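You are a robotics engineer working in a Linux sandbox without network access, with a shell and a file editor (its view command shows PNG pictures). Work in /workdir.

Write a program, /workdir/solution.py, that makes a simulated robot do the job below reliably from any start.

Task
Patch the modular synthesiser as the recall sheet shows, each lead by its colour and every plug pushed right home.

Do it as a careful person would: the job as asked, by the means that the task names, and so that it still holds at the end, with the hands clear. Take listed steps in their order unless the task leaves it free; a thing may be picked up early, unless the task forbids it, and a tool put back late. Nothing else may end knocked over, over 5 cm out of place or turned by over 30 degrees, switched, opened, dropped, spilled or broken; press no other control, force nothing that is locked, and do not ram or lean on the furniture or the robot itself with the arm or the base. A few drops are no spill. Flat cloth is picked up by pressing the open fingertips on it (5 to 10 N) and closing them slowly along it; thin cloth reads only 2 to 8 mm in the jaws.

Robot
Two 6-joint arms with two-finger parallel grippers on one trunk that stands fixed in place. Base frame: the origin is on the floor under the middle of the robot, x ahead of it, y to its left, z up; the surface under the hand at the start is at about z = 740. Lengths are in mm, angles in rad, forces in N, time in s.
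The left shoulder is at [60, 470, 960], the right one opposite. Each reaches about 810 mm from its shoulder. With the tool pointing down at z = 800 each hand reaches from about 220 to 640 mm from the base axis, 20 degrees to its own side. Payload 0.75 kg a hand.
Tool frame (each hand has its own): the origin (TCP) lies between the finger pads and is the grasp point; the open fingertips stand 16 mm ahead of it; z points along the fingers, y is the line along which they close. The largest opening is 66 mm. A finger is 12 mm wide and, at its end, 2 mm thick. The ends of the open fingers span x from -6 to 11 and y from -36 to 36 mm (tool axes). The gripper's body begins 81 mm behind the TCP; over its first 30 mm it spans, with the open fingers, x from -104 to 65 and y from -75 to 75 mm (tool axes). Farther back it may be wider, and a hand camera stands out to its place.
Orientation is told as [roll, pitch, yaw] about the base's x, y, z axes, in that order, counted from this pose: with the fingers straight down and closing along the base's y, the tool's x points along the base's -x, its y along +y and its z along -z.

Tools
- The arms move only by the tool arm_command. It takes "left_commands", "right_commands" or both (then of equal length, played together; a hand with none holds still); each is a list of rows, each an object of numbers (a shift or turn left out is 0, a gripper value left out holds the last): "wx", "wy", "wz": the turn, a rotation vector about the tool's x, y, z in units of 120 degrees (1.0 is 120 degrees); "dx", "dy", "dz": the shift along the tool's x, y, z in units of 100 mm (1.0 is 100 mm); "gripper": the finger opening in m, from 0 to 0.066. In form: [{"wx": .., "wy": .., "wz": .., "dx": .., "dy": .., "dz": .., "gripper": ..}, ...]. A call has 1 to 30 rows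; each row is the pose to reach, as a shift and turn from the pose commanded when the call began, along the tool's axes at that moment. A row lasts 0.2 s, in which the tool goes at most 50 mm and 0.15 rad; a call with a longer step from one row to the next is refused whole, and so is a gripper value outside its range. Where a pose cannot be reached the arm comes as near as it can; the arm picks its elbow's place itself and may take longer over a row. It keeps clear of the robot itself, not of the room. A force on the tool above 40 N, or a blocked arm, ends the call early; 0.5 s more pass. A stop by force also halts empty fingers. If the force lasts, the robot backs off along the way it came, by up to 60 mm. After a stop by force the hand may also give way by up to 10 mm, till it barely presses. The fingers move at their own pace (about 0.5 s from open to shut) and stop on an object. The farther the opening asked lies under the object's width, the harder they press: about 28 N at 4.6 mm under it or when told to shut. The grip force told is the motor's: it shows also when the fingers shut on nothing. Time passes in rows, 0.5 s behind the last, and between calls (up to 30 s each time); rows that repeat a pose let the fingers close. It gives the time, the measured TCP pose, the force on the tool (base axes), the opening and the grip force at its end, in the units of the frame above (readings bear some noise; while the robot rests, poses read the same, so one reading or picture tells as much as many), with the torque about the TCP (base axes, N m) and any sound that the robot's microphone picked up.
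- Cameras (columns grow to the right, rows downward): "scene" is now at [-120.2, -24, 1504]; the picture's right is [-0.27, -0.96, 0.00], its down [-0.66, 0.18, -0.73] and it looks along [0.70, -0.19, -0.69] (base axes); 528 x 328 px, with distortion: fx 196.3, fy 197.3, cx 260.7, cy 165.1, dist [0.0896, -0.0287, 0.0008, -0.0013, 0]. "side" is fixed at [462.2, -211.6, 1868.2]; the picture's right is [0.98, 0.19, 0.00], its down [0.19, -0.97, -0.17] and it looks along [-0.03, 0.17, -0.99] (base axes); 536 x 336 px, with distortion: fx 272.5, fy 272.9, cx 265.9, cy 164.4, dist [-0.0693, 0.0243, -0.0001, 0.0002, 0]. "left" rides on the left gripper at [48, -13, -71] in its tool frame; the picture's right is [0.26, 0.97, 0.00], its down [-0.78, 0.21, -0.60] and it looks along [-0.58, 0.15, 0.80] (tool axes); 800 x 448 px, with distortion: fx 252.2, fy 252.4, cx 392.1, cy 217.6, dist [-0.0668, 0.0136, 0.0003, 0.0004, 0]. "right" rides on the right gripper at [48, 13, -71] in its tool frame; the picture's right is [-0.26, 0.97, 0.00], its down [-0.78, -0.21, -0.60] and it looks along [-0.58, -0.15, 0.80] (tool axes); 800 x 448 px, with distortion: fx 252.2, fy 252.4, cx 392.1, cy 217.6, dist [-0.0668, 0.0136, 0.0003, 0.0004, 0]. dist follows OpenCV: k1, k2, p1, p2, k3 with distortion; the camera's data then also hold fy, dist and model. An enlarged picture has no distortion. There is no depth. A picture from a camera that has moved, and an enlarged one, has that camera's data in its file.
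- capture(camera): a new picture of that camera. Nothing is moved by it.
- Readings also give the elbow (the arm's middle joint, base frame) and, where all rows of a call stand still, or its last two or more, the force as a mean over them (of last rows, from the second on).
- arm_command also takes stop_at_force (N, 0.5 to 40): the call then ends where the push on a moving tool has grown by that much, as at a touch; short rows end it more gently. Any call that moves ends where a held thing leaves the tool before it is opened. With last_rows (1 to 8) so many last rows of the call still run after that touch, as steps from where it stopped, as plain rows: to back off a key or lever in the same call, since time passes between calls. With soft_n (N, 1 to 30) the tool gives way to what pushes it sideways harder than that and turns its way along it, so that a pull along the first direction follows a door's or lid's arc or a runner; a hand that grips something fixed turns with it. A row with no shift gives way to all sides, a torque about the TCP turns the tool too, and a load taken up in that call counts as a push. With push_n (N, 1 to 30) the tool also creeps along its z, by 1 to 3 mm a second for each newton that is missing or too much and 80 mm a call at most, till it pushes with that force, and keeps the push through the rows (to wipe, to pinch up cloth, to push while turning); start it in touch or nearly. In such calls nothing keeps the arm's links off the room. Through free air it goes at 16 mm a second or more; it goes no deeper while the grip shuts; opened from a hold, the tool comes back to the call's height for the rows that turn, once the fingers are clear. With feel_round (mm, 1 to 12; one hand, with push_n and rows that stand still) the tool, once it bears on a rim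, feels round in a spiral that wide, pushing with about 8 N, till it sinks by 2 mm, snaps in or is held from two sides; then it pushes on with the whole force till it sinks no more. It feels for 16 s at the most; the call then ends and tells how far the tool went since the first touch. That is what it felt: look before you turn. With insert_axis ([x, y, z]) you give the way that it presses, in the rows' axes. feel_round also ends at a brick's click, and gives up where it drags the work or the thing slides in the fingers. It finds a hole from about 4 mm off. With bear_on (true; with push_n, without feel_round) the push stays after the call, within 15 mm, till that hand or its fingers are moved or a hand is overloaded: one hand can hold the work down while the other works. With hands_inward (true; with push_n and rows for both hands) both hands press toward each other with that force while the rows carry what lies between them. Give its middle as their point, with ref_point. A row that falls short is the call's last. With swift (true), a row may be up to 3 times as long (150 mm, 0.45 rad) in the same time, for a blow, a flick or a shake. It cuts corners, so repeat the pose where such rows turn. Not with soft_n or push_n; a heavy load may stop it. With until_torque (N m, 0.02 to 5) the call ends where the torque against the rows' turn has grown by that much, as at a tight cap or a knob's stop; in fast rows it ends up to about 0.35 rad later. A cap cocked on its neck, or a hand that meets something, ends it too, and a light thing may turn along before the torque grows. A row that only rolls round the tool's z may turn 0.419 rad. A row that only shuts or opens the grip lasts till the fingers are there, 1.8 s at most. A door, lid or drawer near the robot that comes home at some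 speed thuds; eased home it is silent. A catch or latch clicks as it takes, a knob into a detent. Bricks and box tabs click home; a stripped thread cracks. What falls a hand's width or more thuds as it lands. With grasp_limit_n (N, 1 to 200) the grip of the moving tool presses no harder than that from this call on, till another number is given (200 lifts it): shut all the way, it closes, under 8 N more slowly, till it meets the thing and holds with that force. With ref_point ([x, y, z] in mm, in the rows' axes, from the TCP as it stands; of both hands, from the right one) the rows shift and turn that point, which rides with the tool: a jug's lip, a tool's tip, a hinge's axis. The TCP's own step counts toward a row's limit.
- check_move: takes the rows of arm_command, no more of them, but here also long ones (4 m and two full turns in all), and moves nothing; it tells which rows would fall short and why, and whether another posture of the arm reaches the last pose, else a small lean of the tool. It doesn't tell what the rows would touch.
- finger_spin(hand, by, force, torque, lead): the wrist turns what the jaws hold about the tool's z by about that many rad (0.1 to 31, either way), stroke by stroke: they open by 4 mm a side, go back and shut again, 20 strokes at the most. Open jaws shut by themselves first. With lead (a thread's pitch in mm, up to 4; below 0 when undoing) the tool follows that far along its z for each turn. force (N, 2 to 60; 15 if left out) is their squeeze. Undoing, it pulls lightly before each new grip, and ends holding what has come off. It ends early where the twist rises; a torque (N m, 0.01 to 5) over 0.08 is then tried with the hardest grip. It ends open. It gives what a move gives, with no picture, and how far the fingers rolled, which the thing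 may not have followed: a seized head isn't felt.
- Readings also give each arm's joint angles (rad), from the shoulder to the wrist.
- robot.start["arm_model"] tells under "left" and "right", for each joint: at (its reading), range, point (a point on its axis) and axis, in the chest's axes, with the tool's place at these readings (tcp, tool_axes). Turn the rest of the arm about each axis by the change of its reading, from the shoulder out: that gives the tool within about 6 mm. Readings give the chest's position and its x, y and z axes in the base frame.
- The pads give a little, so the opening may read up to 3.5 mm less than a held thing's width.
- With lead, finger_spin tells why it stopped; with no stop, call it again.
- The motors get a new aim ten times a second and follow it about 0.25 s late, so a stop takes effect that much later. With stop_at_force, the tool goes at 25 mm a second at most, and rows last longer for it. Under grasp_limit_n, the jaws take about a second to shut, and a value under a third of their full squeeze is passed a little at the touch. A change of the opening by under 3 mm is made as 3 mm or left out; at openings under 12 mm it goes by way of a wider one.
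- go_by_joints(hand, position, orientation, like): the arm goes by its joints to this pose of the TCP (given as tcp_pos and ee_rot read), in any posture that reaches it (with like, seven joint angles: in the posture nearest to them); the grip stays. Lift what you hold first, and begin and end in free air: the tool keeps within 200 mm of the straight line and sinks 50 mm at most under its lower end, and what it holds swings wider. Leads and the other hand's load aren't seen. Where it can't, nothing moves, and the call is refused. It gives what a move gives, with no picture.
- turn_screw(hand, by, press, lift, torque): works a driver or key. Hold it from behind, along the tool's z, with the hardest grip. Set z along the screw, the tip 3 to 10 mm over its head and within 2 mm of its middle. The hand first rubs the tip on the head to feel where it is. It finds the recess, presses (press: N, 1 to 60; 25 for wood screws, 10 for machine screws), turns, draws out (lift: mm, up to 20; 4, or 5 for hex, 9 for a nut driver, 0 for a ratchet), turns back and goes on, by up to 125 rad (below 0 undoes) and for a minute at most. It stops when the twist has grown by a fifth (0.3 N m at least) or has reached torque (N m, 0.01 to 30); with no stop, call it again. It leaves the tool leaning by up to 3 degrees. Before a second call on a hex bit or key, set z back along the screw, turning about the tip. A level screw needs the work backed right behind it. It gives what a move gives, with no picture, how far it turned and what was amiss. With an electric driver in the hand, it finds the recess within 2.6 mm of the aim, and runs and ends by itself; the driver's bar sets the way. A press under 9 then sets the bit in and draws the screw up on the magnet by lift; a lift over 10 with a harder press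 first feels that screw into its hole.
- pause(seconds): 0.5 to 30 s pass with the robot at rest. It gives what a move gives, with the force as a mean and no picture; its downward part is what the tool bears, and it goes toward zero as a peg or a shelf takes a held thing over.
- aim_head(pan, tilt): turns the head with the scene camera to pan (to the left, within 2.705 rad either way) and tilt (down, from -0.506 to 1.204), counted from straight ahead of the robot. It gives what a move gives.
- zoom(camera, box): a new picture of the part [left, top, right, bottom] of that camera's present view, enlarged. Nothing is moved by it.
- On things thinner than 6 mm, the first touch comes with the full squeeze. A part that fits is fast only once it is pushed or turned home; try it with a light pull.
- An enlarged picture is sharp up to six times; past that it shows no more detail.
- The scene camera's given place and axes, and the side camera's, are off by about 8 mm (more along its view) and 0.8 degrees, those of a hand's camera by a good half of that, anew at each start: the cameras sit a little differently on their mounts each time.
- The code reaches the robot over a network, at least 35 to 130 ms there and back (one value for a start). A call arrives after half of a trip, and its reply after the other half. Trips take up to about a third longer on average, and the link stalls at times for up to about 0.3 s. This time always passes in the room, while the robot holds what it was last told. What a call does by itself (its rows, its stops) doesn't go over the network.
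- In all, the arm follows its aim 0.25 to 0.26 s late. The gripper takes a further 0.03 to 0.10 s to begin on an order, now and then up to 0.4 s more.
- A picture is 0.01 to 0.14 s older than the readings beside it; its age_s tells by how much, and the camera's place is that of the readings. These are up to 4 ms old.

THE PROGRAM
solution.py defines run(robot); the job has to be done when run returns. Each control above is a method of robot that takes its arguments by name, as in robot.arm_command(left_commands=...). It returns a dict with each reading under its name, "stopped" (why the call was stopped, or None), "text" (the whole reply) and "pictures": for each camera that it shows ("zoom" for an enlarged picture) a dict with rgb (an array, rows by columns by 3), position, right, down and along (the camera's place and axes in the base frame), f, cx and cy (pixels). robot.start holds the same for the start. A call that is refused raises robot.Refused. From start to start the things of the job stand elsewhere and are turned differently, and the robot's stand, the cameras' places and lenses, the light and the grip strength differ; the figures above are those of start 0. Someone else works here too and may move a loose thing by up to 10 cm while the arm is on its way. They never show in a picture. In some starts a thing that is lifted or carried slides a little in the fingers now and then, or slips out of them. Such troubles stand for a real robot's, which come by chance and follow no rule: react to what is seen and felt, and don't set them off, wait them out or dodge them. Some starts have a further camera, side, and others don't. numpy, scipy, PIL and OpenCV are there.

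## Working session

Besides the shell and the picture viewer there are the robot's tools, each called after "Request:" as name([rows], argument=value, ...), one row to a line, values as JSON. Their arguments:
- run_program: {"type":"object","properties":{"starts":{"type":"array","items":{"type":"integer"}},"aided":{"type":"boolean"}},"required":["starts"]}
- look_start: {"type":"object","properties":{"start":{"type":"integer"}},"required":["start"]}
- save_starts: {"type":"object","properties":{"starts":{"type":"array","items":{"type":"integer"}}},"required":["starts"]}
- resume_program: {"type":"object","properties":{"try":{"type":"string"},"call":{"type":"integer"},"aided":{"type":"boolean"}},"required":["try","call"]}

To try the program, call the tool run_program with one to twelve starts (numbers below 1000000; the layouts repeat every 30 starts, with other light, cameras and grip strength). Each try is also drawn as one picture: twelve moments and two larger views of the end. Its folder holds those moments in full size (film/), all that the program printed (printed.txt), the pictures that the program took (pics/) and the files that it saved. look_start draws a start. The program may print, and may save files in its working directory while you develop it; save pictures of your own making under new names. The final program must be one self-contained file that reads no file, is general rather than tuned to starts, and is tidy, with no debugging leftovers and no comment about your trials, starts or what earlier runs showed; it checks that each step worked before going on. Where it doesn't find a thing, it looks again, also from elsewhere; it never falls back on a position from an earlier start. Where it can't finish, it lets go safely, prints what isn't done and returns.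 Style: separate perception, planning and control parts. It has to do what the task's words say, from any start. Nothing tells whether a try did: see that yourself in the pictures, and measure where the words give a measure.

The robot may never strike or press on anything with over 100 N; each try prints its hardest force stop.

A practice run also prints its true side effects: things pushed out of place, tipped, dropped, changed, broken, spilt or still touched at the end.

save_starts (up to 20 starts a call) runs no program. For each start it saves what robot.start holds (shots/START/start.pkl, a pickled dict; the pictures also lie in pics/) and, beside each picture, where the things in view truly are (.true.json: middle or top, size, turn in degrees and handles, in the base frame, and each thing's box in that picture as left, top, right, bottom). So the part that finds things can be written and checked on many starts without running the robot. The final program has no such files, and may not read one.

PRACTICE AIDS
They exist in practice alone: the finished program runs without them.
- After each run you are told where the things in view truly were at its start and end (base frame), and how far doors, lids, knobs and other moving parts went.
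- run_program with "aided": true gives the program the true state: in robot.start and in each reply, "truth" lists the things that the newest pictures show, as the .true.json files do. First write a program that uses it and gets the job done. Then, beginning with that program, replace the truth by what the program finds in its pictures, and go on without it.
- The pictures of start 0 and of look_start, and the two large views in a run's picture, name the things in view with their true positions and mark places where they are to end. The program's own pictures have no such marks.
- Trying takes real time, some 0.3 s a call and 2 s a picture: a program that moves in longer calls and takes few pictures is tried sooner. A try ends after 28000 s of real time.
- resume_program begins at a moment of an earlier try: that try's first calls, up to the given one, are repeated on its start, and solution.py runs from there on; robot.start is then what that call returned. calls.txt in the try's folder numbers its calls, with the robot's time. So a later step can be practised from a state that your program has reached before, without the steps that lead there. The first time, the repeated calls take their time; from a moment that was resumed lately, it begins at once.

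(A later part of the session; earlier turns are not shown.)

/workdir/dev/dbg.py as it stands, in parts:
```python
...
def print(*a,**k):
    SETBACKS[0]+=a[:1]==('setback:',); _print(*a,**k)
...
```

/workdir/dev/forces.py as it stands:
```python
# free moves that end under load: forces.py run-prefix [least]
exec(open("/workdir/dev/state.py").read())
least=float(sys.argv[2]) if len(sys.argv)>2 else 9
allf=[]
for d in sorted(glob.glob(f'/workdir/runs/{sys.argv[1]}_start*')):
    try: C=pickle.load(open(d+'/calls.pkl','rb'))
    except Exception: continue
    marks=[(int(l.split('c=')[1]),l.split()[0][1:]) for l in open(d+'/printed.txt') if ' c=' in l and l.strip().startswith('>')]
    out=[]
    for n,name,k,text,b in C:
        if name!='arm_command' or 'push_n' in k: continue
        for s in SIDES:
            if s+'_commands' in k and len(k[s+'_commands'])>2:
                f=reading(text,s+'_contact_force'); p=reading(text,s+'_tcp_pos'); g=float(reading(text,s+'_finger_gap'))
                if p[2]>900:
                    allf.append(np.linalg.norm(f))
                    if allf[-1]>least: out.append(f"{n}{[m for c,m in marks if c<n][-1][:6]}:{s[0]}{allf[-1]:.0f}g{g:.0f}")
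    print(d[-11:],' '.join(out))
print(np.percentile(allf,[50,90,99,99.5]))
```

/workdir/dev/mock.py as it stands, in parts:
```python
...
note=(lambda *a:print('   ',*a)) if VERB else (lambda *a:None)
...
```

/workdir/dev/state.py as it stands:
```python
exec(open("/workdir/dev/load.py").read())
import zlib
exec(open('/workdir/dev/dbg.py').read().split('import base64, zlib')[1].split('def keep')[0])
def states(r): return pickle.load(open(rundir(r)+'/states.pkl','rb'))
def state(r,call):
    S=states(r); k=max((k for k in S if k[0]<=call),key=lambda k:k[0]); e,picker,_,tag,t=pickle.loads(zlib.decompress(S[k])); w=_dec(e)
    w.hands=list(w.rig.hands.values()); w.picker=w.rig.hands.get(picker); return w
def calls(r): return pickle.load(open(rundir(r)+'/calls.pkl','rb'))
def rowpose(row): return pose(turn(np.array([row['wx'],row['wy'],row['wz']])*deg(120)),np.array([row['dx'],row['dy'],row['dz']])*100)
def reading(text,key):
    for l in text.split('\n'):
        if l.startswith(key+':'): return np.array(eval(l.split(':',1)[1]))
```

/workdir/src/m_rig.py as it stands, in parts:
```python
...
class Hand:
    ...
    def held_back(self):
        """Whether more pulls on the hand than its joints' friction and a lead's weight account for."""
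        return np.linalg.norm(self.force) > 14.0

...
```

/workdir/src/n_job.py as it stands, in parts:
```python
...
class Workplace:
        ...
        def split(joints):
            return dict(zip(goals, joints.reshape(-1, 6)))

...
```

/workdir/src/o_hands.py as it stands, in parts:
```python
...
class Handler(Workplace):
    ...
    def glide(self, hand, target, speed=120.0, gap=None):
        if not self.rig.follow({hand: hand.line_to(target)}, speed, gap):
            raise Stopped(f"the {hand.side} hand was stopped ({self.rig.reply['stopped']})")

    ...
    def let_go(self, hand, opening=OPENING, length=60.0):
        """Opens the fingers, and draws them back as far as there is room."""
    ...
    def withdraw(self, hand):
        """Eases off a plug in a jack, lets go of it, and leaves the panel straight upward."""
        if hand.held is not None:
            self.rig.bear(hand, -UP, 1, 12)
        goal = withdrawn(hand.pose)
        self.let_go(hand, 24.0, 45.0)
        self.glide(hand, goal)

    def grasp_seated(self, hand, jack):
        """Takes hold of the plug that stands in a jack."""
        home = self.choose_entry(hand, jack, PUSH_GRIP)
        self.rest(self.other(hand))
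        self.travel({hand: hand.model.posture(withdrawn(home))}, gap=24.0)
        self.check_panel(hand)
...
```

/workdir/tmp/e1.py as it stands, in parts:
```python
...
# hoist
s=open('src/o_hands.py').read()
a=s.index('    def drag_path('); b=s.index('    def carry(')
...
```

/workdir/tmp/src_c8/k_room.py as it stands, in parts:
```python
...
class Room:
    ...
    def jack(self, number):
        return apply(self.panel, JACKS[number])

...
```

```bash
cd /workdir && diff <(cat tmp/src_c8/*.py) <(cat src/*.py) | grep -c '^[<>]'; python3 dev/forces.py 050 12 | cut -c1-170 | head -60
```

```text
108
50_start102 
050_start60 
050_start62 278insert:r21g24
050_start70 239insert:r24g24
050_start73 
050_start77 
050_start80 
050_start85 
050_start86 
050_start88 460drag_f:l24g12
050_start98 
050_start99 
[2.82 4.89 6.59 6.89]
```

```bash
cd /workdir && awk '/c=2[4-9][0-9]/{p=1} /c=3[0-9][0-9]/{if(p)exit} p' runs/050_start62/printed.txt | grep -v "chose at\|grip#\|fit#" | cut -c1-130 | head -50; echo; awk '/c=2[1-4][0-9]/{p=1} /c=2[5-9][0-9]/{if(p)exit} p' runs/050_start70/printed.txt | grep -v "chose at\|grip#\|fit#" | cut -c1-130 | head -50
```

```text
  >insert white left 1 t=394 c=240
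    azimuth -88 [ 0.8  0.4  2.3  2.   0.6 -2.5]
    holds at 49.1 slant 50.6 [-0.  5.] 12.6
    holds at 51.3 slant 52.1 [0.2 7.6] 12.9
    panel check 0.33 [ 0.1 -1. ]
    panel check 0.64 [ 0.2 -2. ]
    jack 0.67 [ 0.1 -0.5  0.7]
    holds at 49.2 slant 50.7 [-0.  5.] 12.6
    probe [-1.  -1.2 -0.2] [-3.   3.   2.6]
    probe [-0.1 -1.3 -4.1] [ 0.8 -0.9  1.4]
    push 8 19.1 [-0.5  1.4  7.1] False
    push 14 12.7 [-0.8  2.5 11.6] False
    push 19 10.3 [-2.   4.5 17.7] False
    push 24 2.5 [-1.3  1.4 21. ] False
    push 29 -3.3 [-2.2  3.4 28.1] True
  plan white [('right', 6)]
  >insert white right 6 t=431 c=260
    azimuth -16 [ 1.3  0.7  1.7 -1.1  1.2  2.2]
    holds at 51.4 slant 52.0 [0.3 7. ] 12.9
    panel check 0.60 [-1.1  0.9]
    jack 0.69 [-1.2  1.5  0.6]
    holds at 51.5 slant 52.0 [0.4 6.8] 12.9
    probe [ 0.1  0.6 -0.8] [-0.6 -1.3  2. ]
    probe [-1.4  0.2 -3.9] [-0.3 -1.   0.9]
    push 8 11.6 [-2.5 -2.4  4.8] False
    push 14 0.1 [-3.9 -3.8 10.6] True
>take_stock white right False t=469 c=284
  lying right {'green': [[450, -294, 747], [457, -250, 747]], 'purple': [[459, -435, 747], [463, -452, 747]]} {'green': 0.0, 'purp
>patch_lead green t=475 c=288
  plan green [('left', 4), ('right', 10)]
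  >pick green right t=475 c=288
    down [-0.7  0.3  0.4] [-3.2 -2.   0.6]
    holds at 51.6 slant -90.5 [ 0.2 10.4] 12.2
  holds at 51.5 slant -90.5 [ 0.2 10.4] 12.2
  >drag_free green right t=487 c=299
    drag 25 20 True [ 559.2 -582.1  894.5] [-5.3  0.1 -0.9]
    holds at 51.5 slant -90.6 [ 0.2 10.4] 12.2

  >insert green right 4 t=313 c=219
    azimuth 88 [ 0.7  0.8  1.4  1.3  0.6 -1.8]
    holds at 51.3 slant 51.9 [0.1 5.2] 12.9
    panel check 0.49 [-0.1 -1. ]
    panel check 0.32 [ 1.  -0.1]
    jack 0.69 [ 0.3 -0.8  0.8]
    holds at 51.1 slant 51.8 [0.  5.5] 12.9
    probe [ 0.1  0.  -1.7] [-2.5 -1.7  2.3]
    probe [ 0.3  1.2 -2.6] [-2.6 -3.7  3.8]
    probe [-0.   0.6 -5. ] [-1.9 -0.8  1.1]
    push 8 18.7 [-3.7 -4.   6.5] False
    push 14 12.3 [-2.8 -2.4  9.9] False
    push 19 9.4 [-3.  -3.5 15.6] False
    push 24 -0.9 [-3.3 -3.  19.8] True
  STOPPED stopped in row 6 (right hand): the arm was blocked; the commanded pose is now the measured
setback: a free move was cut short (stopped in row 6 (right hand): the arm was blocked; the commanded pose is now the measured one
>take_stock green right False t=357 c=246
  lying right {'white': [[533, -357, 748], [530, -312, 747]], 'purple': [[631, -328, 747], [627, -284, 748]]} {'white': 0.9, 'purp
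```

```bash
cd /workdir && cat > tmp/q2.py <<'EOF'
exec(open('/workdir/dev/state.py').read())
for r,a,b in (('50.62',275,281),('50.70',236,244)):
    print(r)
    for n,name,k,text,before in calls(r):
        if a<=n<=b and name=='arm_command':
            print(n,{x:len(y) if isinstance(y,list) else y for x,y in k.items()},reading(text,'right_tcp_pos'),reading(text,'right_contact_force'),reading(text,'right_moment'),reading(text,'right_finger_gap'),[l[:60] for l in text.split('\n') if 'heard' in l or 'stopped' in l])
    w=state(r,b+8); print({j:(c,w.room.jack(j).round()) for j,c in w.room.seated.items()})
EOF
python3 tmp/q2.py; cat dev/snap.py | head -20
```

```text
50.62
275 {'right_commands': 12, 'push_n': 1, 'insert_axis': 3, 'soft_n': 2} [321.2 -72.6 835.4] [1.  3.6 3.1] [-0.11  0.01  0.01] 12.9 []
276 {'right_commands': 1} [319.7 -74.5 832. ] [ 0.2  1.9 -1.1] [-0.04 -0.04  0.02] 23.8 []
277 {'right_commands': 6} [284.2 -69.  863. ] [ 0.6  0.  -1.8] [0.05 0.02 0.04] 23.8 []
278 {'right_commands': 8} [289.  -80.1 931.3] [  4.5   2.1 -20.1] [-1.61 -0.34 -0.55] 23.8 []
279 {'left_commands': 14, 'right_commands': 14} [ 322.1 -433.1 1066.1] [ 2.2 -0.1  0.4] [ 0.   -0.03 -0.01] 23.8 []
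280 {'right_commands': 4} [ 325.9 -436.4 1054.4] [-1.5 -1.6 -0.9] [ 0.   -0.05  0.04] 23.8 []
{0: ('yellow', array([317.,  88., 800.])), 2: ('yellow', array([321.,  32., 800.])), 1: ('white', array([274.,  85., 800.])), 6: ('white', array([330., -79., 800.]))}
50.70
236 {'right_commands': 12, 'push_n': 1, 'insert_axis': 3, 'soft_n': 2} [427.4  16.3 823. ] [3.1 5.8 2.8] [ 0.25 -0.06  0.02] 12.2 []
237 {'right_commands': 1} [426.2  16.2 823. ] [-2.4 -1.   0.2] [-0.01 -0.07 -0.03] 24.2 []
238 {'right_commands': 6} [424.9 -25.3 848.5] [ 2.8  3.1 -1.5] [-0.03  0.02 -0.08] 24.2 []
239 {'right_commands': 8} [423.8 -25.2 910. ] [  4.8   7.  -22.4] [ 1.03 -1.01 -0.11] 24.1 []
240 {'left_commands': 18, 'right_commands': 18} [432.7 -97.2 863.3] [-1.8 -1.1 -0.7] [-0.01  0.06  0.04] 24.2 ['stopped in row 6 (right hand): the arm was blocked; the comm']
241 {'left_commands': 4} [434.1 -96.6 864.4] [-1.7 -0.6  1.5] [ 0.01  0.   -0.01] 24.2 []
242 {'right_commands': 14} [ 331.8 -429.2 1060.8] [1.9 0.9 2. ] [-0.02  0.06  0.04] 24.2 []
{10: ('green', array([381., -90., 800.])), 4: ('green', array([435.,  17., 800.]))}
# snapshots: run.start nth-snapshot-list
exec(open("/workdir/dev/load.py").read())
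sys.path.insert(0,'/workdir'); from dev.mont import mont
ims=[]
for a in sys.argv[3:]:
    r,ts=a.split(':'); L=[l for l in logged(r) if l['tag']=='snap']
    for t in ts.split(','):
        cam='side' if t.endswith('s') else 'scene'; t=float(t.rstrip('s')); l=min([l for l in L if l['cam']==cam] or L,key=lambda l:abs(l['t']-t))
        im=cv2.imread(l['file']); im=(np.sqrt(im/255.)*265).clip(0,255).astype(np.uint8) if im.mean()<70 else im
        cv2.putText(im,f"{r} {l['what']} {l['t']:.0f}",(5,20),0,0.6,(0,255,255),2); ims.append(im)
mont(ims,'/workdir/tmp/m.png',int(sys.argv[1]),int(sys.argv[2]))
```

```bash
cd /workdir && for r in 039 040 043 049 050; do echo -n "$r: "; for d in runs/${r}_start*; do s=${d##*start}; echo -n "$s(L$((s%30))) "; done; echo; done
cat > tmp/e2.py <<'EOF'
from dev.ed import *
sub('src/o_hands.py','''        self.let_go(hand, 24.0, 45.0)
        self.glide(hand, goal)
''','''        self.let_go(hand, 24.0, 45.0)
        low = hand.pose
        self.glide(hand, goal)
        if hand.held_back():  # the cable lies over the hand; once slack, it slides off along the fingers
            note("hooked", hand.force)
            self.glide(hand, low)
            self.let_go(hand, 24.0, 100.0)
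''')
EOF
PYTHONPATH=. python3 tmp/e2.py; dev/mk.sh; timeout 500 python3 dev/mock.py 0 4 2>&1 | tail -5 | cut -c1-200
```

```text
039: 12(L12) 28(L28) 8(L8) 9(L9) 
040: 28(L28) 42(L12) 8(L8) 9(L9) 
043: 58(L28) 68(L8) 69(L9) 72(L12) 
049: 47(L17) 48(L18) 49(L19) 50(L20) 51(L21) 52(L22) 53(L23) 54(L24) 55(L25) 56(L26) 57(L27) 59(L29) 
050: 102(L12) 60(L0) 62(L2) 70(L10) 73(L13) 77(L17) 80(L20) 85(L25) 86(L26) 88(L28) 98(L8) 99(L9) 
2623 solution.py
0 [471.  70.]  y:htLhL g:t[hold the 4.58]LhL w:tLhL r:tRhR p:htLR b:ht[hold the 3.93]LR 12 587s cpu 60
setback: the right hand can't reach [ 262.   85. 1072.]
1 [ 379. -121.]  g:htLR y:tRhR w:htLR r:!tRhR b:tRhR p:htLR 12 588s cpu 68
2 [408.  55.]  y:htLR g:tLhL w:tLhL r:tRhR b:htLR p:htLR 12 571s cpu 59
3 [435. -87.]  g:htLR y:tRhR w:ht[hold the 3.19]LR b:hhtLR r:tRhR p:htRhR 12 613s cpu 68
```

Request:
run_program(starts=[118,132,115,128,129,100,61,63,65,67,71,74])

```text
start 118: the program ran to its end; ended at 1851 s after 1178 calls; force stops 1, the hardest at 45 N; side effects: modular blue lead is still touched; picture: runs/060_start118/film.png
truly, at the start (base frame, mm): yellow patch lead middle [495.0, 140.0, 743.0]; yellow patch plug middle [588.0, 230.0, 747.0], turned 125.0 degrees; yellow patch plug middle [612.0, 192.0, 747.0], turned 123.0 degrees; white patch lead middle [367.0, -381.0, 743.0]; white patch plug middle [492.0, -358.0, 747.0], turned 90.0 degrees; white patch plug middle [492.0, -403.0, 747.0], turned 90.0 degrees; blue patch lead middle [292.0, 250.0, 744.0]; blue patch plug middle [417.0, 278.0, 747.0], turned 85.0 degrees; blue patch plug middle [418.0, 231.0, 747.0], turned 93.0 degrees; green patch lead middle [423.0, -218.0, 743.0]; green patch plug middle [548.0,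 -244.0, 747.0], turned 70.0 degrees; green patch plug middle [531.0, -286.0, 747.0], turned 67.0 degrees; red patch lead middle [413.0, 281.0, 743.0]; red patch plug middle [520.0, 351.0, 747.0], turned 113.0 degrees; red patch plug middle [537.0, 310.0, 747.0], turned 113.0 degrees; purple patch lead middle [315.0, -457.0, 743.0]
truly, at the end (base frame, mm): yellow patch lead middle [263.0, 74.0, 850.0]; yellow patch plug middle [290.0, 93.0, 808.0], turned -157.0 degrees; yellow patch plug middle [293.0, 37.0, 808.0], turned 134.0 degrees; white patch lead middle [230.0, -13.0, 864.0]; white patch plug middle [247.0, 91.0, 808.0], turned -114.0 degrees; white patch plug middle [298.0, -75.0, 808.0], turned 21.0 degrees; blue patch lead middle [220.0, -81.0, 844.0]; blue patch plug middle [261.0, -189.0, 808.0], turned 126.0 degrees; blue patch plug middle [250.0, 35.0, 808.0], turned 69.0 degrees; green patch lead middle [276.0, -103.0, 832.0]; green patch plug middle [258.0, -133.0, 809.0], turned 93.0 degrees; green patch plug middle [295.0, -19.0, 808.0], turned 120.0 degrees; red patch lead middle [297.0, -80.0, 924.0]; red patch plug middle [301.0, -131.0, 808.0], turned 18.0 degrees; red patch plug middle [255.0, -77.0, 808.0], turned 176.0 degrees; purple patch lead middle [260.0, -148.0, 931.0]
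ntimeError('too many setbacks') ['run:2617', 'job:2614', 'work:2518']
                                                                                                                                                                                                                                                                                                                                                                                                                                                                                                                                                                                                                                                                                                                                                                                                                                                                                                                                                                                                                                                                                                                                                                                                                                                                                                                                                                                                                                                                                                                                                                                                                                                                                                                                                                                                                                                                                                                                                                                                                                                                                                                                                                                                                                                                                                                                                                                                                          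                                                                      
seated 12 t 1850.8 real 3889

start 132: the program ran to its end; ended at 1310 s after 812 calls; force stops 0; side effects: modular blue lead b is still touched; modular purple lead is still touched; picture: runs/060_start132/film.png
truly, at the start (base frame, mm): yellow patch lead middle [468.0, 372.0, 743.0]; yellow patch plug middle [592.0, 402.0, 747.0], turned 94.0 degrees; yellow patch plug middle [595.0, 357.0, 747.0], turned 94.0 degrees; white patch lead middle [416.0, -291.0, 743.0]; white patch plug middle [540.0, -260.0, 747.0], turned 94.0 degrees; white patch plug middle [543.0, -305.0, 747.0], turned 94.0 degrees; blue patch lead middle [433.0, 293.0, 743.0]; blue patch plug middle [559.0, 316.0, 747.0], turned 90.0 degrees; blue patch plug middle [559.0, 271.0, 747.0], turned 90.0 degrees; green patch lead middle [498.0, -108.0, 743.0]; green patch plug middle [626.0, -116.0, 747.0], turned 76.0 degrees; green patch plug middle [615.0, -160.0, 747.0], turned 76.0 degrees; red patch lead middle [328.0, 550.0, 743.0]; red patch plug middle [441.0, 491.0, 747.0], turned 52.0 degrees; red patch plug middle [414.0, 455.0, 747.0], turned 52.0 degrees; purple patch lead middle [539.0, -200.0, 743.0]
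truly, at the end (base frame, mm): yellow patch lead middle [275.0, 375.0, 877.0]; yellow patch plug middle [327.0, 358.0, 821.0], turned 52.0 degrees; yellow patch plug middle [340.0, 304.0, 808.0], turned -162.0 degrees; white patch lead middle [375.0, 293.0, 887.0]; white patch plug middle [286.0, 350.0, 808.0], turned -58.0 degrees; white patch plug middle [364.0, 195.0, 808.0], turned -18.0 degrees; blue patch lead middle [308.0, 173.0, 954.0]; blue patch plug middle [298.0, 295.0, 808.0], turned 153.0 degrees; blue patch plug middle [353.0, 40.0, 933.0], turned -8.0 degrees; green patch lead middle [340.0, 183.0, 846.0]; green patch plug middle [333.0, 131.0, 808.0], turned -13.0 degrees; green patch plug middle [352.0, 249.0, 808.0], turned 169.0 degrees; red patch lead middle [348.0, 156.0, 932.0]; red patch plug middle [322.0, 185.0, 808.0], turned 178.0 degrees; red patch plug middle [375.0, 140.0, 808.0], turned 75.0 degrees; purple patch lead middle [361.0, 81.0, 922.0]
y setbacks') ['run:2617', 'job:2614', 'work:2513', 'patch_lead:2461']
                                                                                                                                                                                                                                                                                                                                                                                                                                                                                                                                                                                                                                                                                                                                                                                                                                                                                                                                                                                                                                                                                                                                                                                                                                                                                                                                                                                    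                                                                                                                                                                                                                                                                                                                                                                                                                                                                                                                                                                                                                                                                                                                                                                                                                                                                                                                                                                                                                                                                                                            
seated 11 t 1291.0 real 2246

start 115: the program ran to its end; ended at 1802 s after 1120 calls; force stops 1, the hardest at 40 N; side effects: modular purple lead a is still touched; picture: runs/060_start115/film.png
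truly, at the start (base frame, mm): yellow patch lead middle [571.0, 152.0, 743.0]; yellow patch plug middle [689.0, 149.0, 747.0], turned 94.0 degrees; yellow patch plug middle [693.0, 104.0, 747.0], turned 94.0 degrees; white patch lead middle [444.0, -426.0, 743.0]; white patch plug middle [570.0, -402.0, 747.0], turned 91.0 degrees; white patch plug middle [570.0, -447.0, 747.0], turned 91.0 degrees; blue patch lead middle [380.0, 133.0, 743.0]; blue patch plug middle [507.0, 147.0, 747.0], turned 86.0 degrees; blue patch plug middle [504.0, 102.0, 747.0], turned 86.0 degrees; green patch lead middle [338.0, -352.0, 743.0]; green patch plug middle [465.0, -332.0, 747.0], turned 89.0 degrees; green patch plug middle [464.0, -377.0, 747.0], turned 89.0 degrees; red patch lead middle [491.0, 421.0, 743.0]; red patch plug middle [608.0, 371.0, 747.0], turned 57.0 degrees; red patch plug middle [584.0, 333.0, 747.0], turned 57.0 degrees; purple patch lead middle [501.0, -522.0, 743.0]
truly, at the end (base frame, mm): yellow patch lead middle [434.0, -10.0, 844.0]; yellow patch plug middle [495.0, 34.0, 808.0], turned 136.0 degrees; yellow patch plug middle [486.0, -22.0, 808.0], turned 167.0 degrees; white patch lead middle [501.0, -43.0, 865.0]; white patch plug middle [469.0, -132.0, 808.0], turned 30.0 degrees; white patch plug middle [452.0, 40.0, 808.0], turned 62.0 degrees; blue patch lead middle [389.0, -154.0, 846.0]; blue patch plug middle [409.0, -236.0, 808.0], turned 1.0 degrees; blue patch plug middle [443.0, -15.0, 808.0], turned 155.0 degrees; green patch lead middle [407.0, -107.0, 840.0]; green patch plug middle [418.0, -181.0, 808.0], turned -44.0 degrees; green patch plug middle [477.0, -77.0, 808.0], turned -63.0 degrees; red patch lead middle [386.0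, -176.0, 862.0]; red patch plug middle [426.0, -126.0, 808.0], turned 73.0 degrees; red patch plug middle [460.0, -188.0, 808.0], turned 11.0 degrees; purple patch lead middle [420.0, -236.0, 919.0]
y setbacks') ['run:2617', 'job:2614', 'work:2513', 'patch_lead:2461']
                                                                                                                                                                                                                                                                                                                                                                                                                                                                                                                                                                                                                                                                                                                                                                                                                                                                                                                                                                                                                                                                                                                                                                                                                                                                                                                                                                                                                                                                                                                                                                                                                                                                                                                                                                                                                                                                                                                                                                                                                                                                                                                                                                                                                  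                                                                                                                                                                                                                                                                              
seated 11 t 1800.7 real 3206

start 128: the program ran to its end; ended at 1067 s after 739 calls; force stops 0; side effects: modular blue lead b is still touched; modular blue lead a is still touched; picture: runs/060_start128/film.png
truly, at the start (base frame, mm): yellow patch lead middle [472.0, 217.0, 743.0]; yellow patch plug middle [587.0, 273.0, 747.0], turned 106.0 degrees; yellow patch plug middle [600.0, 230.0, 747.0], turned 106.0 degrees; white patch lead middle [383.0, -393.0, 743.0]; white patch plug middle [506.0, -361.0, 747.0], turned 94.0 degrees; white patch plug middle [510.0, -406.0, 747.0], turned 94.0 degrees; blue patch lead middle [367.0, 171.0, 744.0]; blue patch plug middle [480.0, 235.0, 747.0], turned 105.0 degrees; blue patch plug middle [494.0, 183.0, 747.0], turned 106.0 degrees; green patch lead middle [456.0, -227.0, 743.0]; green patch plug middle [582.0, -249.0, 747.0], turned 70.0 degrees; green patch plug middle [566.0, -291.0, 747.0], turned 70.0 degrees; red patch lead middle [267.0, 484.0, 743.0]; red patch plug middle [386.0, 439.0, 747.0], turned 59.0 degrees; red patch plug middle [363.0, 400.0, 747.0], turned 59.0 degrees; purple patch lead middle [302.0, -551.0, 743.0]
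truly, at the end (base frame, mm): yellow patch lead middle [307.0, 281.0, 745.0]; yellow patch plug middle [380.0, 318.0, 748.0], turned 45.0 degrees; yellow patch plug middle [452.0, 294.0, 747.0], turned 109.0 degrees; white patch lead middle [466.0, 4.0, 852.0]; white patch plug middle [464.0, -63.0, 808.0], turned -92.0 degrees; white patch plug middle [455.0, 110.0, 808.0], turned 49.0 degrees; blue patch lead middle [515.0, 128.0, 994.0]; blue patch plug middle [655.0, 240.0, 1094.0], turned -58.0 degrees; blue patch plug middle [444.0, 58.0, 837.0], turned -1.0 degrees; green patch lead middle [406.0, -74.0, 843.0]; green patch plug middle [476.0, -9.0, 808.0], turned 109.0 degrees; green patch plug middle [411.0, -110.0, 808.0], turned 32.0 degrees; red patch lead middle [390.0, -110.0, 889.0]; red patch plug middle [422.0, -55.0, 808.0], turned 102.0 degrees; red patch plug middle [453.0, -118.0, 808.0], turned 16.0 degrees; purple patch lead middle [399.0, -134.0, 928.0]
ny setbacks') ['run:2617', 'job:2614', 'work:2513', 'patch_lead:2461']
                                                                                                                                                                                                                                                                                                                                                                                                                                                                                                                                                                                                                                                                                                                                                                                                                                                                                                                                                                                                                                                                                                                                                                                                                                                                                                                                                                                   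                                                                                                                                                                                                                                                                                                                                                                                                                                                                                                                                                                                                                                                                                                                                                                                                                                                                                                                                                                                                                                                                                                             
seated 8 t 1065.1 real 1821

start 129: the program ran to its end; ended at 1205 s after 762 calls; force stops 0; side effects: none; picture: runs/060_start129/film.png
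truly, at the start (base frame, mm): yellow patch lead middle [344.0, 341.0, 743.0]; yellow patch plug middle [471.0, 356.0, 747.0], turned 87.0 degrees; yellow patch plug middle [468.0, 311.0, 747.0], turned 87.0 degrees; white patch lead middle [513.0, -233.0, 743.0]; white patch plug middle [639.0, -210.0, 747.0], turned 90.0 degrees; white patch plug middle [639.0, -255.0, 747.0], turned 90.0 degrees; blue patch lead middle [467.0, 95.0, 743.0]; blue patch plug middle [573.0, 167.0, 747.0], turned 115.0 degrees; blue patch plug middle [591.0, 126.0, 747.0], turned 115.0 degrees; green patch lead middle [343.0, -260.0, 743.0]; green patch plug middle [470.0, -238.0, 747.0], turned 86.0 degrees; green patch plug middle [468.0, -282.0, 747.0], turned 90.0 degrees; red patch lead middle [445.0, 434.0, 743.0]; red patch plug middle [571.0, 454.0, 747.0], turned 89.0 degrees; red patch plug middle [570.0, 409.0, 747.0], turned 89.0 degrees; purple patch lead middle [525.0, -349.0, 743.0]
truly, at the end (base frame, mm): yellow patch lead middle [340.0, 108.0, 847.0]; yellow patch plug middle [378.0, 105.0, 808.0], turned 74.0 degrees; yellow patch plug middle [362.0, 159.0, 808.0], turned 111.0 degrees; white patch lead middle [327.0, 54.0, 846.0]; white patch plug middle [321.0, 147.0, 808.0], turned -88.0 degrees; white patch plug middle [408.0, -3.0, 808.0], turned -104.0 degrees; blue patch lead middle [384.0, -10.0, 874.0]; blue patch plug middle [398.0, -122.0, 808.0], turned 133.0 degrees; blue patch plug middle [336.0, 93.0, 808.0], turned 175.0 degrees; green patch lead middle [430.0, -10.0, 847.0]; green patch plug middle [393.0, 51.0, 808.0], turned -54.0 degrees; green patch plug middle [382.0, -68.0, 808.0], turned -84.0 degrees; red patch lead middle [384.0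, -98.0, 880.0]; red patch plug middle [367.0, -15.0, 808.0], turned 142.0 degrees; red patch plug middle [424.0, -57.0, 808.0], turned 87.0 degrees; purple patch lead middle [377.0, -137.0, 912.0]
3: [5.1, 1.4], 13: [1.3], 11: [4.0], 12: [3.2]} {13: 0}
END 1204.9 []
                                                                                                                                                                                                                                                                                                                                                                                                                                                                                                                                                                                                                                                                                                                                                                                                                                                                                                                                                                                                                                                                                                                                                                                                                                                                                                                                                                                                                                                                                                                                                                                                                                                                                                                                                                                                                                                                                                                                                                                                                                                                                                                                                                                                                    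                                                                                                                                                                                                                                                                            
seated 12 t 1204.9 real 1987

start 100: the program ran to its end; ended at 1191 s after 774 calls; force stops 0; side effects: none; picture: runs/060_start100/film.png
truly, at the start (base frame, mm): yellow patch lead middle [324.0, 340.0, 743.0]; yellow patch plug middle [452.0, 344.0, 747.0], turned 82.0 degrees; yellow patch plug middle [446.0, 299.0, 747.0], turned 82.0 degrees; white patch lead middle [417.0, -331.0, 743.0]; white patch plug middle [543.0, -307.0, 747.0], turned 90.0 degrees; white patch plug middle [542.0, -352.0, 747.0], turned 90.0 degrees; blue patch lead middle [443.0, 196.0, 743.0]; blue patch plug middle [551.0, 236.0, 747.0], turned 119.0 degrees; blue patch plug middle [573.0, 197.0, 747.0], turned 119.0 degrees; green patch lead middle [457.0, -217.0, 743.0]; green patch plug middle [567.0, -152.0, 747.0], turned 90.0 degrees; green patch plug middle [567.0, -197.0, 747.0], turned 90.0 degrees; red patch lead middle [403.0, 481.0, 743.0]; red patch plug middle [530.0, 490.0, 747.0], turned 84.0 degrees; red patch plug middle [525.0, 446.0, 747.0], turned 84.0 degrees; purple patch lead middle [513.0, -313.0, 744.0]
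truly, at the end (base frame, mm): yellow patch lead middle [465.0, 110.0, 927.0]; yellow patch plug middle [436.0, 77.0, 808.0], turned -12.0 degrees; yellow patch plug middle [441.0, 133.0, 808.0], turned 146.0 degrees; white patch lead middle [442.0, 56.0, 911.0]; white patch plug middle [398.0, 136.0, 808.0], turned -86.0 degrees; white patch plug middle [426.0, -35.0, 808.0], turned -82.0 degrees; blue patch lead middle [418.0, -36.0, 901.0]; blue patch plug middle [373.0, -142.0, 808.0], turned -79.0 degrees; blue patch plug middle [393.0, 80.0, 808.0], turned 141.0 degrees; green patch lead middle [396.0, -5.0, 851.0]; green patch plug middle [431.0, 21.0, 808.0], turned -159.0 degrees; green patch plug middle [378.0, -87.0, 808.0], turned -158.0 degrees; red patch lead middle [442.0, -31.0, 902.0]; red patch plug middle [421.0, -91.0, 808.0], turned 47.0 degrees; red patch plug middle [383.0, -31.0, 808.0], turned 129.0 degrees; purple patch lead middle [346.0, -154.0, 902.0]
9: [3.3], 3: [2.3], 13: [2.3], 11: [4.2], 12: [2.6]} {}
END 1190.3 []
                                                                                                                                                                                                                                                                                                                                                                                                                                                                                                                                                                                                                                                                                                                                                                                                                                                                                                                                                                                                                                                                                                                                                                                                                                                                                                                                                                                  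                                                                                                                                                                                                                                                                                                                                                                                                                                                                                                                                                                                                                                                                                                                                                                                                                                                                                                                                                                                                                                                                                                              
seated 12 t 1190.3 real 1934

start 61: the program ran to its end; ended at 1176 s after 689 calls; force stops 0; side effects: none; picture: runs/060_start61/film.png
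truly, at the start (base frame, mm): yellow patch lead middle [318.0, 241.0, 743.0]; yellow patch plug middle [446.0, 253.0, 747.0], turned 89.0 degrees; yellow patch plug middle [442.0, 207.0, 747.0], turned 85.0 degrees; white patch lead middle [305.0, -437.0, 743.0]; white patch plug middle [430.0, -411.0, 747.0], turned 91.0 degrees; white patch plug middle [431.0, -456.0, 747.0], turned 91.0 degrees; blue patch lead middle [317.0, 145.0, 743.0]; blue patch plug middle [443.0, 167.0, 747.0], turned 90.0 degrees; blue patch plug middle [443.0, 122.0, 747.0], turned 90.0 degrees; green patch lead middle [347.0, -344.0, 743.0]; green patch plug middle [474.0, -324.0, 747.0], turned 88.0 degrees; green patch plug middle [472.0, -369.0, 747.0], turned 88.0 degrees; red patch lead middle [477.0, 262.0, 743.0]; red patch plug middle [585.0, 216.0, 747.0], turned 73.0 degrees; red patch plug middle [572.0, 173.0, 747.0], turned 73.0 degrees; purple patch lead middle [289.0, -574.0, 743.0]
truly, at the end (base frame, mm): yellow patch lead middle [386.0, 20.0, 932.0]; yellow patch plug middle [396.0, 45.0, 808.0], turned 128.0 degrees; yellow patch plug middle [402.0, -11.0, 808.0], turned -53.0 degrees; white patch lead middle [352.0, -55.0, 841.0]; white patch plug middle [415.0, -122.0, 808.0], turned 46.0 degrees; white patch plug middle [353.0, 40.0, 808.0], turned 26.0 degrees; blue patch lead middle [404.0, -120.0, 886.0]; blue patch plug middle [386.0, -238.0, 808.0], turned 39.0 degrees; blue patch plug middle [360.0, -16.0, 808.0], turned 156.0 degrees; green patch lead middle [434.0, -146.0, 836.0]; green patch plug middle [379.0, -183.0, 808.0], turned -49.0 degrees; green patch plug middle [409.0, -66.0, 808.0], turned 0.0 degrees; red patch lead middle [343.0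, -185.0, 856.0]; red patch plug middle [373.0, -127.0, 808.0], turned 142.0 degrees; red patch plug middle [422.0, -178.0, 808.0], turned 105.0 degrees; purple patch lead middle [346.0, -254.0, 882.0]
5], 3: [3.7], 13: [1.4], 11: [2.3], 12: [-0.1]} {13: 0}
END 1175.3 []
                                                                                                                                                                                                                                                                                                                                                                                                                                                                                                                                                                                                                                                                                                                                                                                                                                                                                                                                                                                                                                                                                                                                                                                                                                                                                                                                                                                                                                                                                                                                                                                                                                                                                                                                                                                                                                                                                                                                                                                                                                                                                                                                                                                                                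                                                                                                                                                                                                                                                                                
seated 12 t 1175.3 real 1897

start 63: the program ran to its end; ended at 1261 s after 822 calls; force stops 0; side effects: none; picture: runs/060_start63/film.png
truly, at the start (base frame, mm): yellow patch lead middle [432.0, 242.0, 743.0]; yellow patch plug middle [538.0, 220.0, 747.0], turned 92.0 degrees; yellow patch plug middle [540.0, 175.0, 747.0], turned 92.0 degrees; white patch lead middle [303.0, -394.0, 743.0]; white patch plug middle [425.0, -357.0, 747.0], turned 96.0 degrees; white patch plug middle [430.0, -402.0, 747.0], turned 96.0 degrees; blue patch lead middle [317.0, 228.0, 743.0]; blue patch plug middle [445.0, 218.0, 747.0], turned 79.0 degrees; blue patch plug middle [434.0, 175.0, 747.0], turned 76.0 degrees; green patch lead middle [315.0, -292.0, 743.0]; green patch plug middle [441.0, -273.0, 747.0], turned 88.0 degrees; green patch plug middle [440.0, -318.0, 747.0], turned 88.0 degrees; red patch lead middle [260.0, 323.0, 743.0]; red patch plug middle [367.0, 393.0, 747.0], turned 113.0 degrees; red patch plug middle [385.0, 352.0, 747.0], turned 113.0 degrees; purple patch lead middle [433.0, -468.0, 743.0]
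truly, at the end (base frame, mm): yellow patch lead middle [311.0, 80.0, 898.0]; yellow patch plug middle [354.0, 33.0, 808.0], turned -19.0 degrees; yellow patch plug middle [350.0, 89.0, 808.0], turned 101.0 degrees; white patch lead middle [337.0, 9.0, 853.0]; white patch plug middle [307.0, 85.0, 808.0], turned -54.0 degrees; white patch plug middle [362.0, -79.0, 808.0], turned -43.0 degrees; blue patch lead middle [321.0, -76.0, 881.0]; blue patch plug middle [327.0, -194.0, 808.0], turned 47.0 degrees; blue patch plug middle [311.0, 30.0, 808.0], turned 140.0 degrees; green patch lead middle [356.0, -88.0, 929.0]; green patch plug middle [323.0, -138.0, 808.0], turned -119.0 degrees; green patch plug middle [358.0, -23.0, 808.0], turned 107.0 degrees; red patch lead middle [336.0, -114.0, 933.0]; red patch plug middle [319.0, -82.0, 808.0], turned 84.0 degrees; red patch plug middle [366.0, -135.0, 808.0], turned 40.0 degrees; purple patch lead middle [304.0, -200.0, 917.0]
11: [3.0], 12: [6.1, 3.3, 3.3]} {9: 0, 12: np.int64(0)}
END 1260.9 []
                                                                                                                                                                                                                                                                                                                                                                                                                                                                                                                                                                                                                                                                                                                                                                                                                                                                                                                                                                                                                                                                                                                                                                                                                                                                                                                                                                                    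                                                                                                                                                                                                                                                                                                                                                                                                                                                                                                                                                                                                                                                                                                                                                                                                                                                                                                                                                                                                                                                                                                            
seated 12 t 1260.9 real 2051

start 65: the program ran to its end; ended at 1660 s after 748 calls; force stops 7, the hardest at 47 N; side effects: none; picture: runs/060_start65/film.png
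truly, at the start (base frame, mm): yellow patch lead middle [329.0, 228.0, 743.0]; yellow patch plug middle [454.0, 256.0, 747.0], turned 93.0 degrees; yellow patch plug middle [456.0, 211.0, 747.0], turned 93.0 degrees; white patch lead middle [314.0, -430.0, 743.0]; white patch plug middle [440.0, -411.0, 747.0], turned 88.0 degrees; white patch plug middle [439.0, -456.0, 747.0], turned 88.0 degrees; blue patch lead middle [310.0, 160.0, 743.0]; blue patch plug middle [437.0, 173.0, 747.0], turned 86.0 degrees; blue patch plug middle [434.0, 128.0, 747.0], turned 86.0 degrees; green patch lead middle [279.0, -344.0, 743.0]; green patch plug middle [403.0, -310.0, 747.0], turned 95.0 degrees; green patch plug middle [407.0, -354.0, 747.0], turned 95.0 degrees; red patch lead middle [344.0, 344.0, 743.0]; red patch plug middle [471.0, 361.0, 747.0], turned 87.0 degrees; red patch plug middle [469.0, 316.0, 747.0], turned 87.0 degrees; purple patch lead middle [279.0, -540.0, 743.0]
truly, at the end (base frame, mm): yellow patch lead middle [314.0, 314.0, 743.0]; yellow patch plug middle [443.0, 315.0, 747.0], turned 81.0 degrees; yellow patch plug middle [437.0, 297.0, 747.0], turned 96.0 degrees; white patch lead middle [353.0, 125.0, 917.0]; white patch plug middle [304.0, 194.0, 808.0], turned -50.0 degrees; white patch plug middle [373.0, 36.0, 808.0], turned -74.0 degrees; blue patch lead middle [285.0, 257.0, 743.0]; blue patch plug middle [411.0, 275.0, 747.0], turned 92.0 degrees; blue patch plug middle [408.0, 261.0, 747.0], turned 99.0 degrees; green patch lead middle [376.0, 60.0, 892.0]; green patch plug middle [364.0, 91.0, 808.0], turned -83.0 degrees; green patch plug middle [340.0, -27.0, 808.0], turned -140.0 degrees; red patch lead middle [394.0,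 48.0, 885.0]; red patch plug middle [382.0, -20.0, 808.0], turned 30.0 degrees; red patch plug middle [331.0, 29.0, 808.0], turned 135.0 degrees; purple patch lead middle [346.0, -38.0, 930.0]
untimeError('too many setbacks') ['run:2617', 'job:2614', 'work:2512']
                                                                                                                                                                                                                                                                                                                                                                                                                                                                                                                                                                                                                                                                                                                                                                                                                                                                                                                                                                                                                                                                                                                                                                                                                                                                                                                                                                                                                                                                                                                                                                                                                                                                                                                                                                                                                                                                                                                                                                                                                                                                                                                                                                                                                       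                                                                                                                                                                                                                                                                         
seated 8 t 1658.6 real 2309

start 67: the program ran to its end; ended at 1205 s after 775 calls; force stops 0; side effects: none; picture: runs/060_start67/film.png
truly, at the start (base frame, mm): yellow patch lead middle [398.0, 272.0, 743.0]; yellow patch plug middle [524.0, 297.0, 747.0], turned 91.0 degrees; yellow patch plug middle [525.0, 252.0, 747.0], turned 91.0 degrees; white patch lead middle [467.0, -368.0, 743.0]; white patch plug middle [592.0, -340.0, 747.0], turned 92.0 degrees; white patch plug middle [594.0, -385.0, 747.0], turned 92.0 degrees; blue patch lead middle [367.0, 195.0, 743.0]; blue patch plug middle [493.0, 217.0, 747.0], turned 90.0 degrees; blue patch plug middle [493.0, 172.0, 747.0], turned 90.0 degrees; green patch lead middle [351.0, -277.0, 743.0]; green patch plug middle [478.0, -273.0, 747.0], turned 82.0 degrees; green patch plug middle [472.0, -317.0, 747.0], turned 82.0 degrees; red patch lead middle [337.0, 367.0, 743.0]; red patch plug middle [463.0, 386.0, 747.0], turned 89.0 degrees; red patch plug middle [462.0, 341.0, 747.0], turned 89.0 degrees; purple patch lead middle [324.0, -565.0, 743.0]
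truly, at the end (base frame, mm): yellow patch lead middle [384.0, 79.0, 922.0]; yellow patch plug middle [409.0, 45.0, 808.0], turned 18.0 degrees; yellow patch plug middle [400.0, 100.0, 808.0], turned 156.0 degrees; white patch lead middle [347.0, -14.0, 830.0]; white patch plug middle [358.0, 93.0, 808.0], turned -118.0 degrees; white patch plug middle [427.0, -66.0, 809.0], turned -92.0 degrees; blue patch lead middle [395.0, -67.0, 908.0]; blue patch plug middle [402.0, -183.0, 808.0], turned 36.0 degrees; blue patch plug middle [367.0, 38.0, 808.0], turned 174.0 degrees; green patch lead middle [442.0, -75.0, 914.0]; green patch plug middle [393.0, -128.0, 808.0], turned -109.0 degrees; green patch plug middle [418.0, -10.0, 808.0], turned 32.0 degrees; red patch lead middle [424.0, -82.0, 928.0]; red patch plug middle [436.0, -121.0, 808.0], turned 34.0 degrees; red patch plug middle [384.0, -72.0, 808.0], turned 132.0 degrees; purple patch lead middle [378.0, -182.0, 918.0]
.4], 13: [4.2], 11: [4.8, 5.4, 2.8, 2.8], 12: [2.6]} {}
END 1204.9 []
                                                                                                                                                                                                                                                                                                                                                                                                                                                                                                                                                                                                                                                                                                                                                                                                                                                                                                                                                                                                                                                                                                                                                                                                                                                                                                                                                                                  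                                                                                                                                                                                                                                                                                                                                                                                                                                                                                                                                                                                                                                                                                                                                                                                                                                                                                                                                                                                                                                                                                                              
seated 12 t 1204.9 real 2024

start 71: the program ran to its end; ended at 1238 s after 749 calls; force stops 0; side effects: none; picture: runs/060_start71/film.png
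truly, at the start (base frame, mm): yellow patch lead middle [449.0, 266.0, 743.0]; yellow patch plug middle [573.0, 304.0, 747.0], turned 97.0 degrees; yellow patch plug middle [576.0, 255.0, 747.0], turned 91.0 degrees; white patch lead middle [417.0, -381.0, 743.0]; white patch plug middle [542.0, -358.0, 747.0], turned 90.0 degrees; white patch plug middle [542.0, -403.0, 747.0], turned 90.0 degrees; blue patch lead middle [536.0, 217.0, 744.0]; blue patch plug middle [658.0, 178.0, 747.0], turned 61.0 degrees; blue patch plug middle [637.0, 139.0, 747.0], turned 61.0 degrees; green patch lead middle [449.0, -273.0, 743.0]; green patch plug middle [576.0, -264.0, 747.0], turned 84.0 degrees; green patch plug middle [571.0, -308.0, 747.0], turned 84.0 degrees; red patch lead middle [370.0, 464.0, 743.0]; red patch plug middle [489.0, 418.0, 747.0], turned 59.0 degrees; red patch plug middle [466.0, 380.0, 747.0], turned 59.0 degrees; purple patch lead middle [495.0, -543.0, 743.0]
truly, at the end (base frame, mm): yellow patch lead middle [459.0, 52.0, 908.0]; yellow patch plug middle [415.0, 19.0, 808.0], turned 38.0 degrees; yellow patch plug middle [415.0, 75.0, 808.0], turned 100.0 degrees; white patch lead middle [442.0, -3.0, 889.0]; white patch plug middle [415.0, -93.0, 808.0], turned -80.0 degrees; white patch plug middle [372.0, 75.0, 808.0], turned 63.0 degrees; blue patch lead middle [330.0, -89.0, 878.0]; blue patch plug middle [372.0, 19.0, 808.0], turned 28.0 degrees; blue patch plug middle [372.0, -205.0, 808.0], turned -126.0 degrees; green patch lead middle [357.0, -69.0, 840.0]; green patch plug middle [415.0, -37.0, 808.0], turned -137.0 degrees; green patch plug middle [372.0, -149.0, 809.0], turned -105.0 degrees; red patch lead middle [390.0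, -126.0, 933.0]; red patch plug middle [372.0, -93.0, 808.0], turned 137.0 degrees; red patch plug middle [415.0, -149.0, 808.0], turned 25.0 degrees; purple patch lead middle [375.0, -169.0, 932.0]
2: [2.4], 3: [3.3], 13: [0.2], 11: [2.2], 12: [0.6]} {}
END 1237.9 []
                                                                                                                                                                                                                                                                                                                                                                                                                                                                                                                                                                                                                                                                                                                                                                                                                                                                                                                                                                                                                                                                                                                                                                                                                                                                                                                                                                                                                                                                                                                                                                                                                                                                                                                                                                                                                                                                                                                                                                                                                                                                                                                                                                                                                  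                                                                                                                                                                                                                                                                              
seated 12 t 1237.9 real 2026

start 74: the program ran to its end; ended at 1137 s after 749 calls; force stops 0; side effects: none; picture: runs/060_start74/film.png
truly, at the start (base frame, mm): yellow patch lead middle [456.0, 346.0, 743.0]; yellow patch plug middle [571.0, 368.0, 747.0], turned 108.0 degrees; yellow patch plug middle [585.0, 325.0, 747.0], turned 108.0 degrees; white patch lead middle [334.0, -289.0, 743.0]; white patch plug middle [458.0, -256.0, 747.0], turned 94.0 degrees; white patch plug middle [461.0, -301.0, 747.0], turned 94.0 degrees; blue patch lead middle [327.0, 301.0, 743.0]; blue patch plug middle [452.0, 327.0, 747.0], turned 91.0 degrees; blue patch plug middle [454.0, 284.0, 747.0], turned 92.0 degrees; green patch lead middle [332.0, -160.0, 743.0]; green patch plug middle [460.0, -165.0, 747.0], turned 77.0 degrees; green patch plug middle [450.0, -209.0, 747.0], turned 77.0 degrees; red patch lead middle [457.0, 496.0, 743.0]; red patch plug middle [585.0, 505.0, 747.0], turned 84.0 degrees; red patch plug middle [580.0, 461.0, 747.0], turned 84.0 degrees; purple patch lead middle [472.0, -423.0, 743.0]
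truly, at the end (base frame, mm): yellow patch lead middle [507.0, 168.0, 863.0]; yellow patch plug middle [456.0, 142.0, 808.0], turned 80.0 degrees; yellow patch plug middle [458.0, 198.0, 808.0], turned -161.0 degrees; white patch lead middle [467.0, 123.0, 906.0]; white patch plug middle [415.0, 200.0, 808.0], turned -87.0 degrees; white patch plug middle [451.0, 31.0, 808.0], turned -82.0 degrees; blue patch lead middle [443.0, 32.0, 893.0]; blue patch plug middle [404.0, -80.0, 808.0], turned 7.0 degrees; blue patch plug middle [413.0, 144.0, 808.0], turned 119.0 degrees; green patch lead middle [491.0, 7.0, 857.0]; green patch plug middle [406.0, -24.0, 808.0], turned -111.0 degrees; green patch plug middle [454.0, 86.0, 808.0], turned 121.0 degrees; red patch lead middle [417.0, 1.0, 932.0]; red patch plug middle [408.0, 32.0, 808.0], turned 110.0 degrees; red patch plug middle [449.0, -25.0, 808.0], turned 67.0 degrees; purple patch lead middle [374.0, -80.0, 913.0]
.2], 13: [2.1], 11: [2.6], 12: [-0.0]} {9: np.int64(0)}
END 1136.5 []
                                                                                                                                                                                                                                                                                                                                                                                                                                                                                                                                                                                                                                                                                                                                                                                                                                                                                                                                                                                                                                                                                                                                                                                                                                                                                                                                                                                          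                                                                                                                                                                                                                                                                                                                                                                                                                                                                                                                                                                                                                                                                                                                                                                                                                                                                                                                                                                                                                                                                                                      
seated 12 t 1136.5 real 1784
```

```bash
cd /workdir; for s in 129 100 61 63 67 71 74; do echo "== $s"; grep -E "setback|hoist|hooked|HEARD" runs/060_start$s/printed.txt | cut -c1-130; done
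```

```text
== 129
setback: the left hand got a poor grip on the white plug
  >hoist blue left t=798 c=486
    hoist 20 30
    hoisted False [484.3 165.1 824.3] [-2.3  1.8 -0.7] 12.2
    hoist 27 30
    hoisted True [ 292.1  292.4 1236.2] [-0.6  0.1 -2.4] 12.2
setback: the blue plug has turned in the fingers
setback: the synthesiser has been shifted
== 100
  >hoist green right t=106 c=65
    hoist 13 30
    hoisted True [ 379.2 -260.4 1237.6] [-1.8 -1.2 -3.4] 12.1
setback: the left hand got a poor grip on the blue plug
  >hoist blue left t=810 c=515
    hoist 13 30
    hoisted True [ 342.4  241.  1235.7] [-1.9  1.5 -3. ] 12.1
setback: the blue plug has turned in the fingers
== 61
== 63
setback: no posture was found to take the yellow plug
setback: the right hand got a poor grip on the red plug
setback: the purple plug does not show in the right hand
setback: the purple plug does not show in the right hand
setback: the left hand can't look at [ 368. -192.  820.]
== 67
    hooked [  7.4   8.1 -15. ]
setback: the synthesiser has been shifted
setback: the purple plug does not find the hole
== 71
setback: the right hand does not hold the blue plug
setback: the right hand does not hold the purple plug
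== 74
setback: the white plug did not go home in CLOCK HALF
setback: the right hand got a poor grip on the purple plug
```

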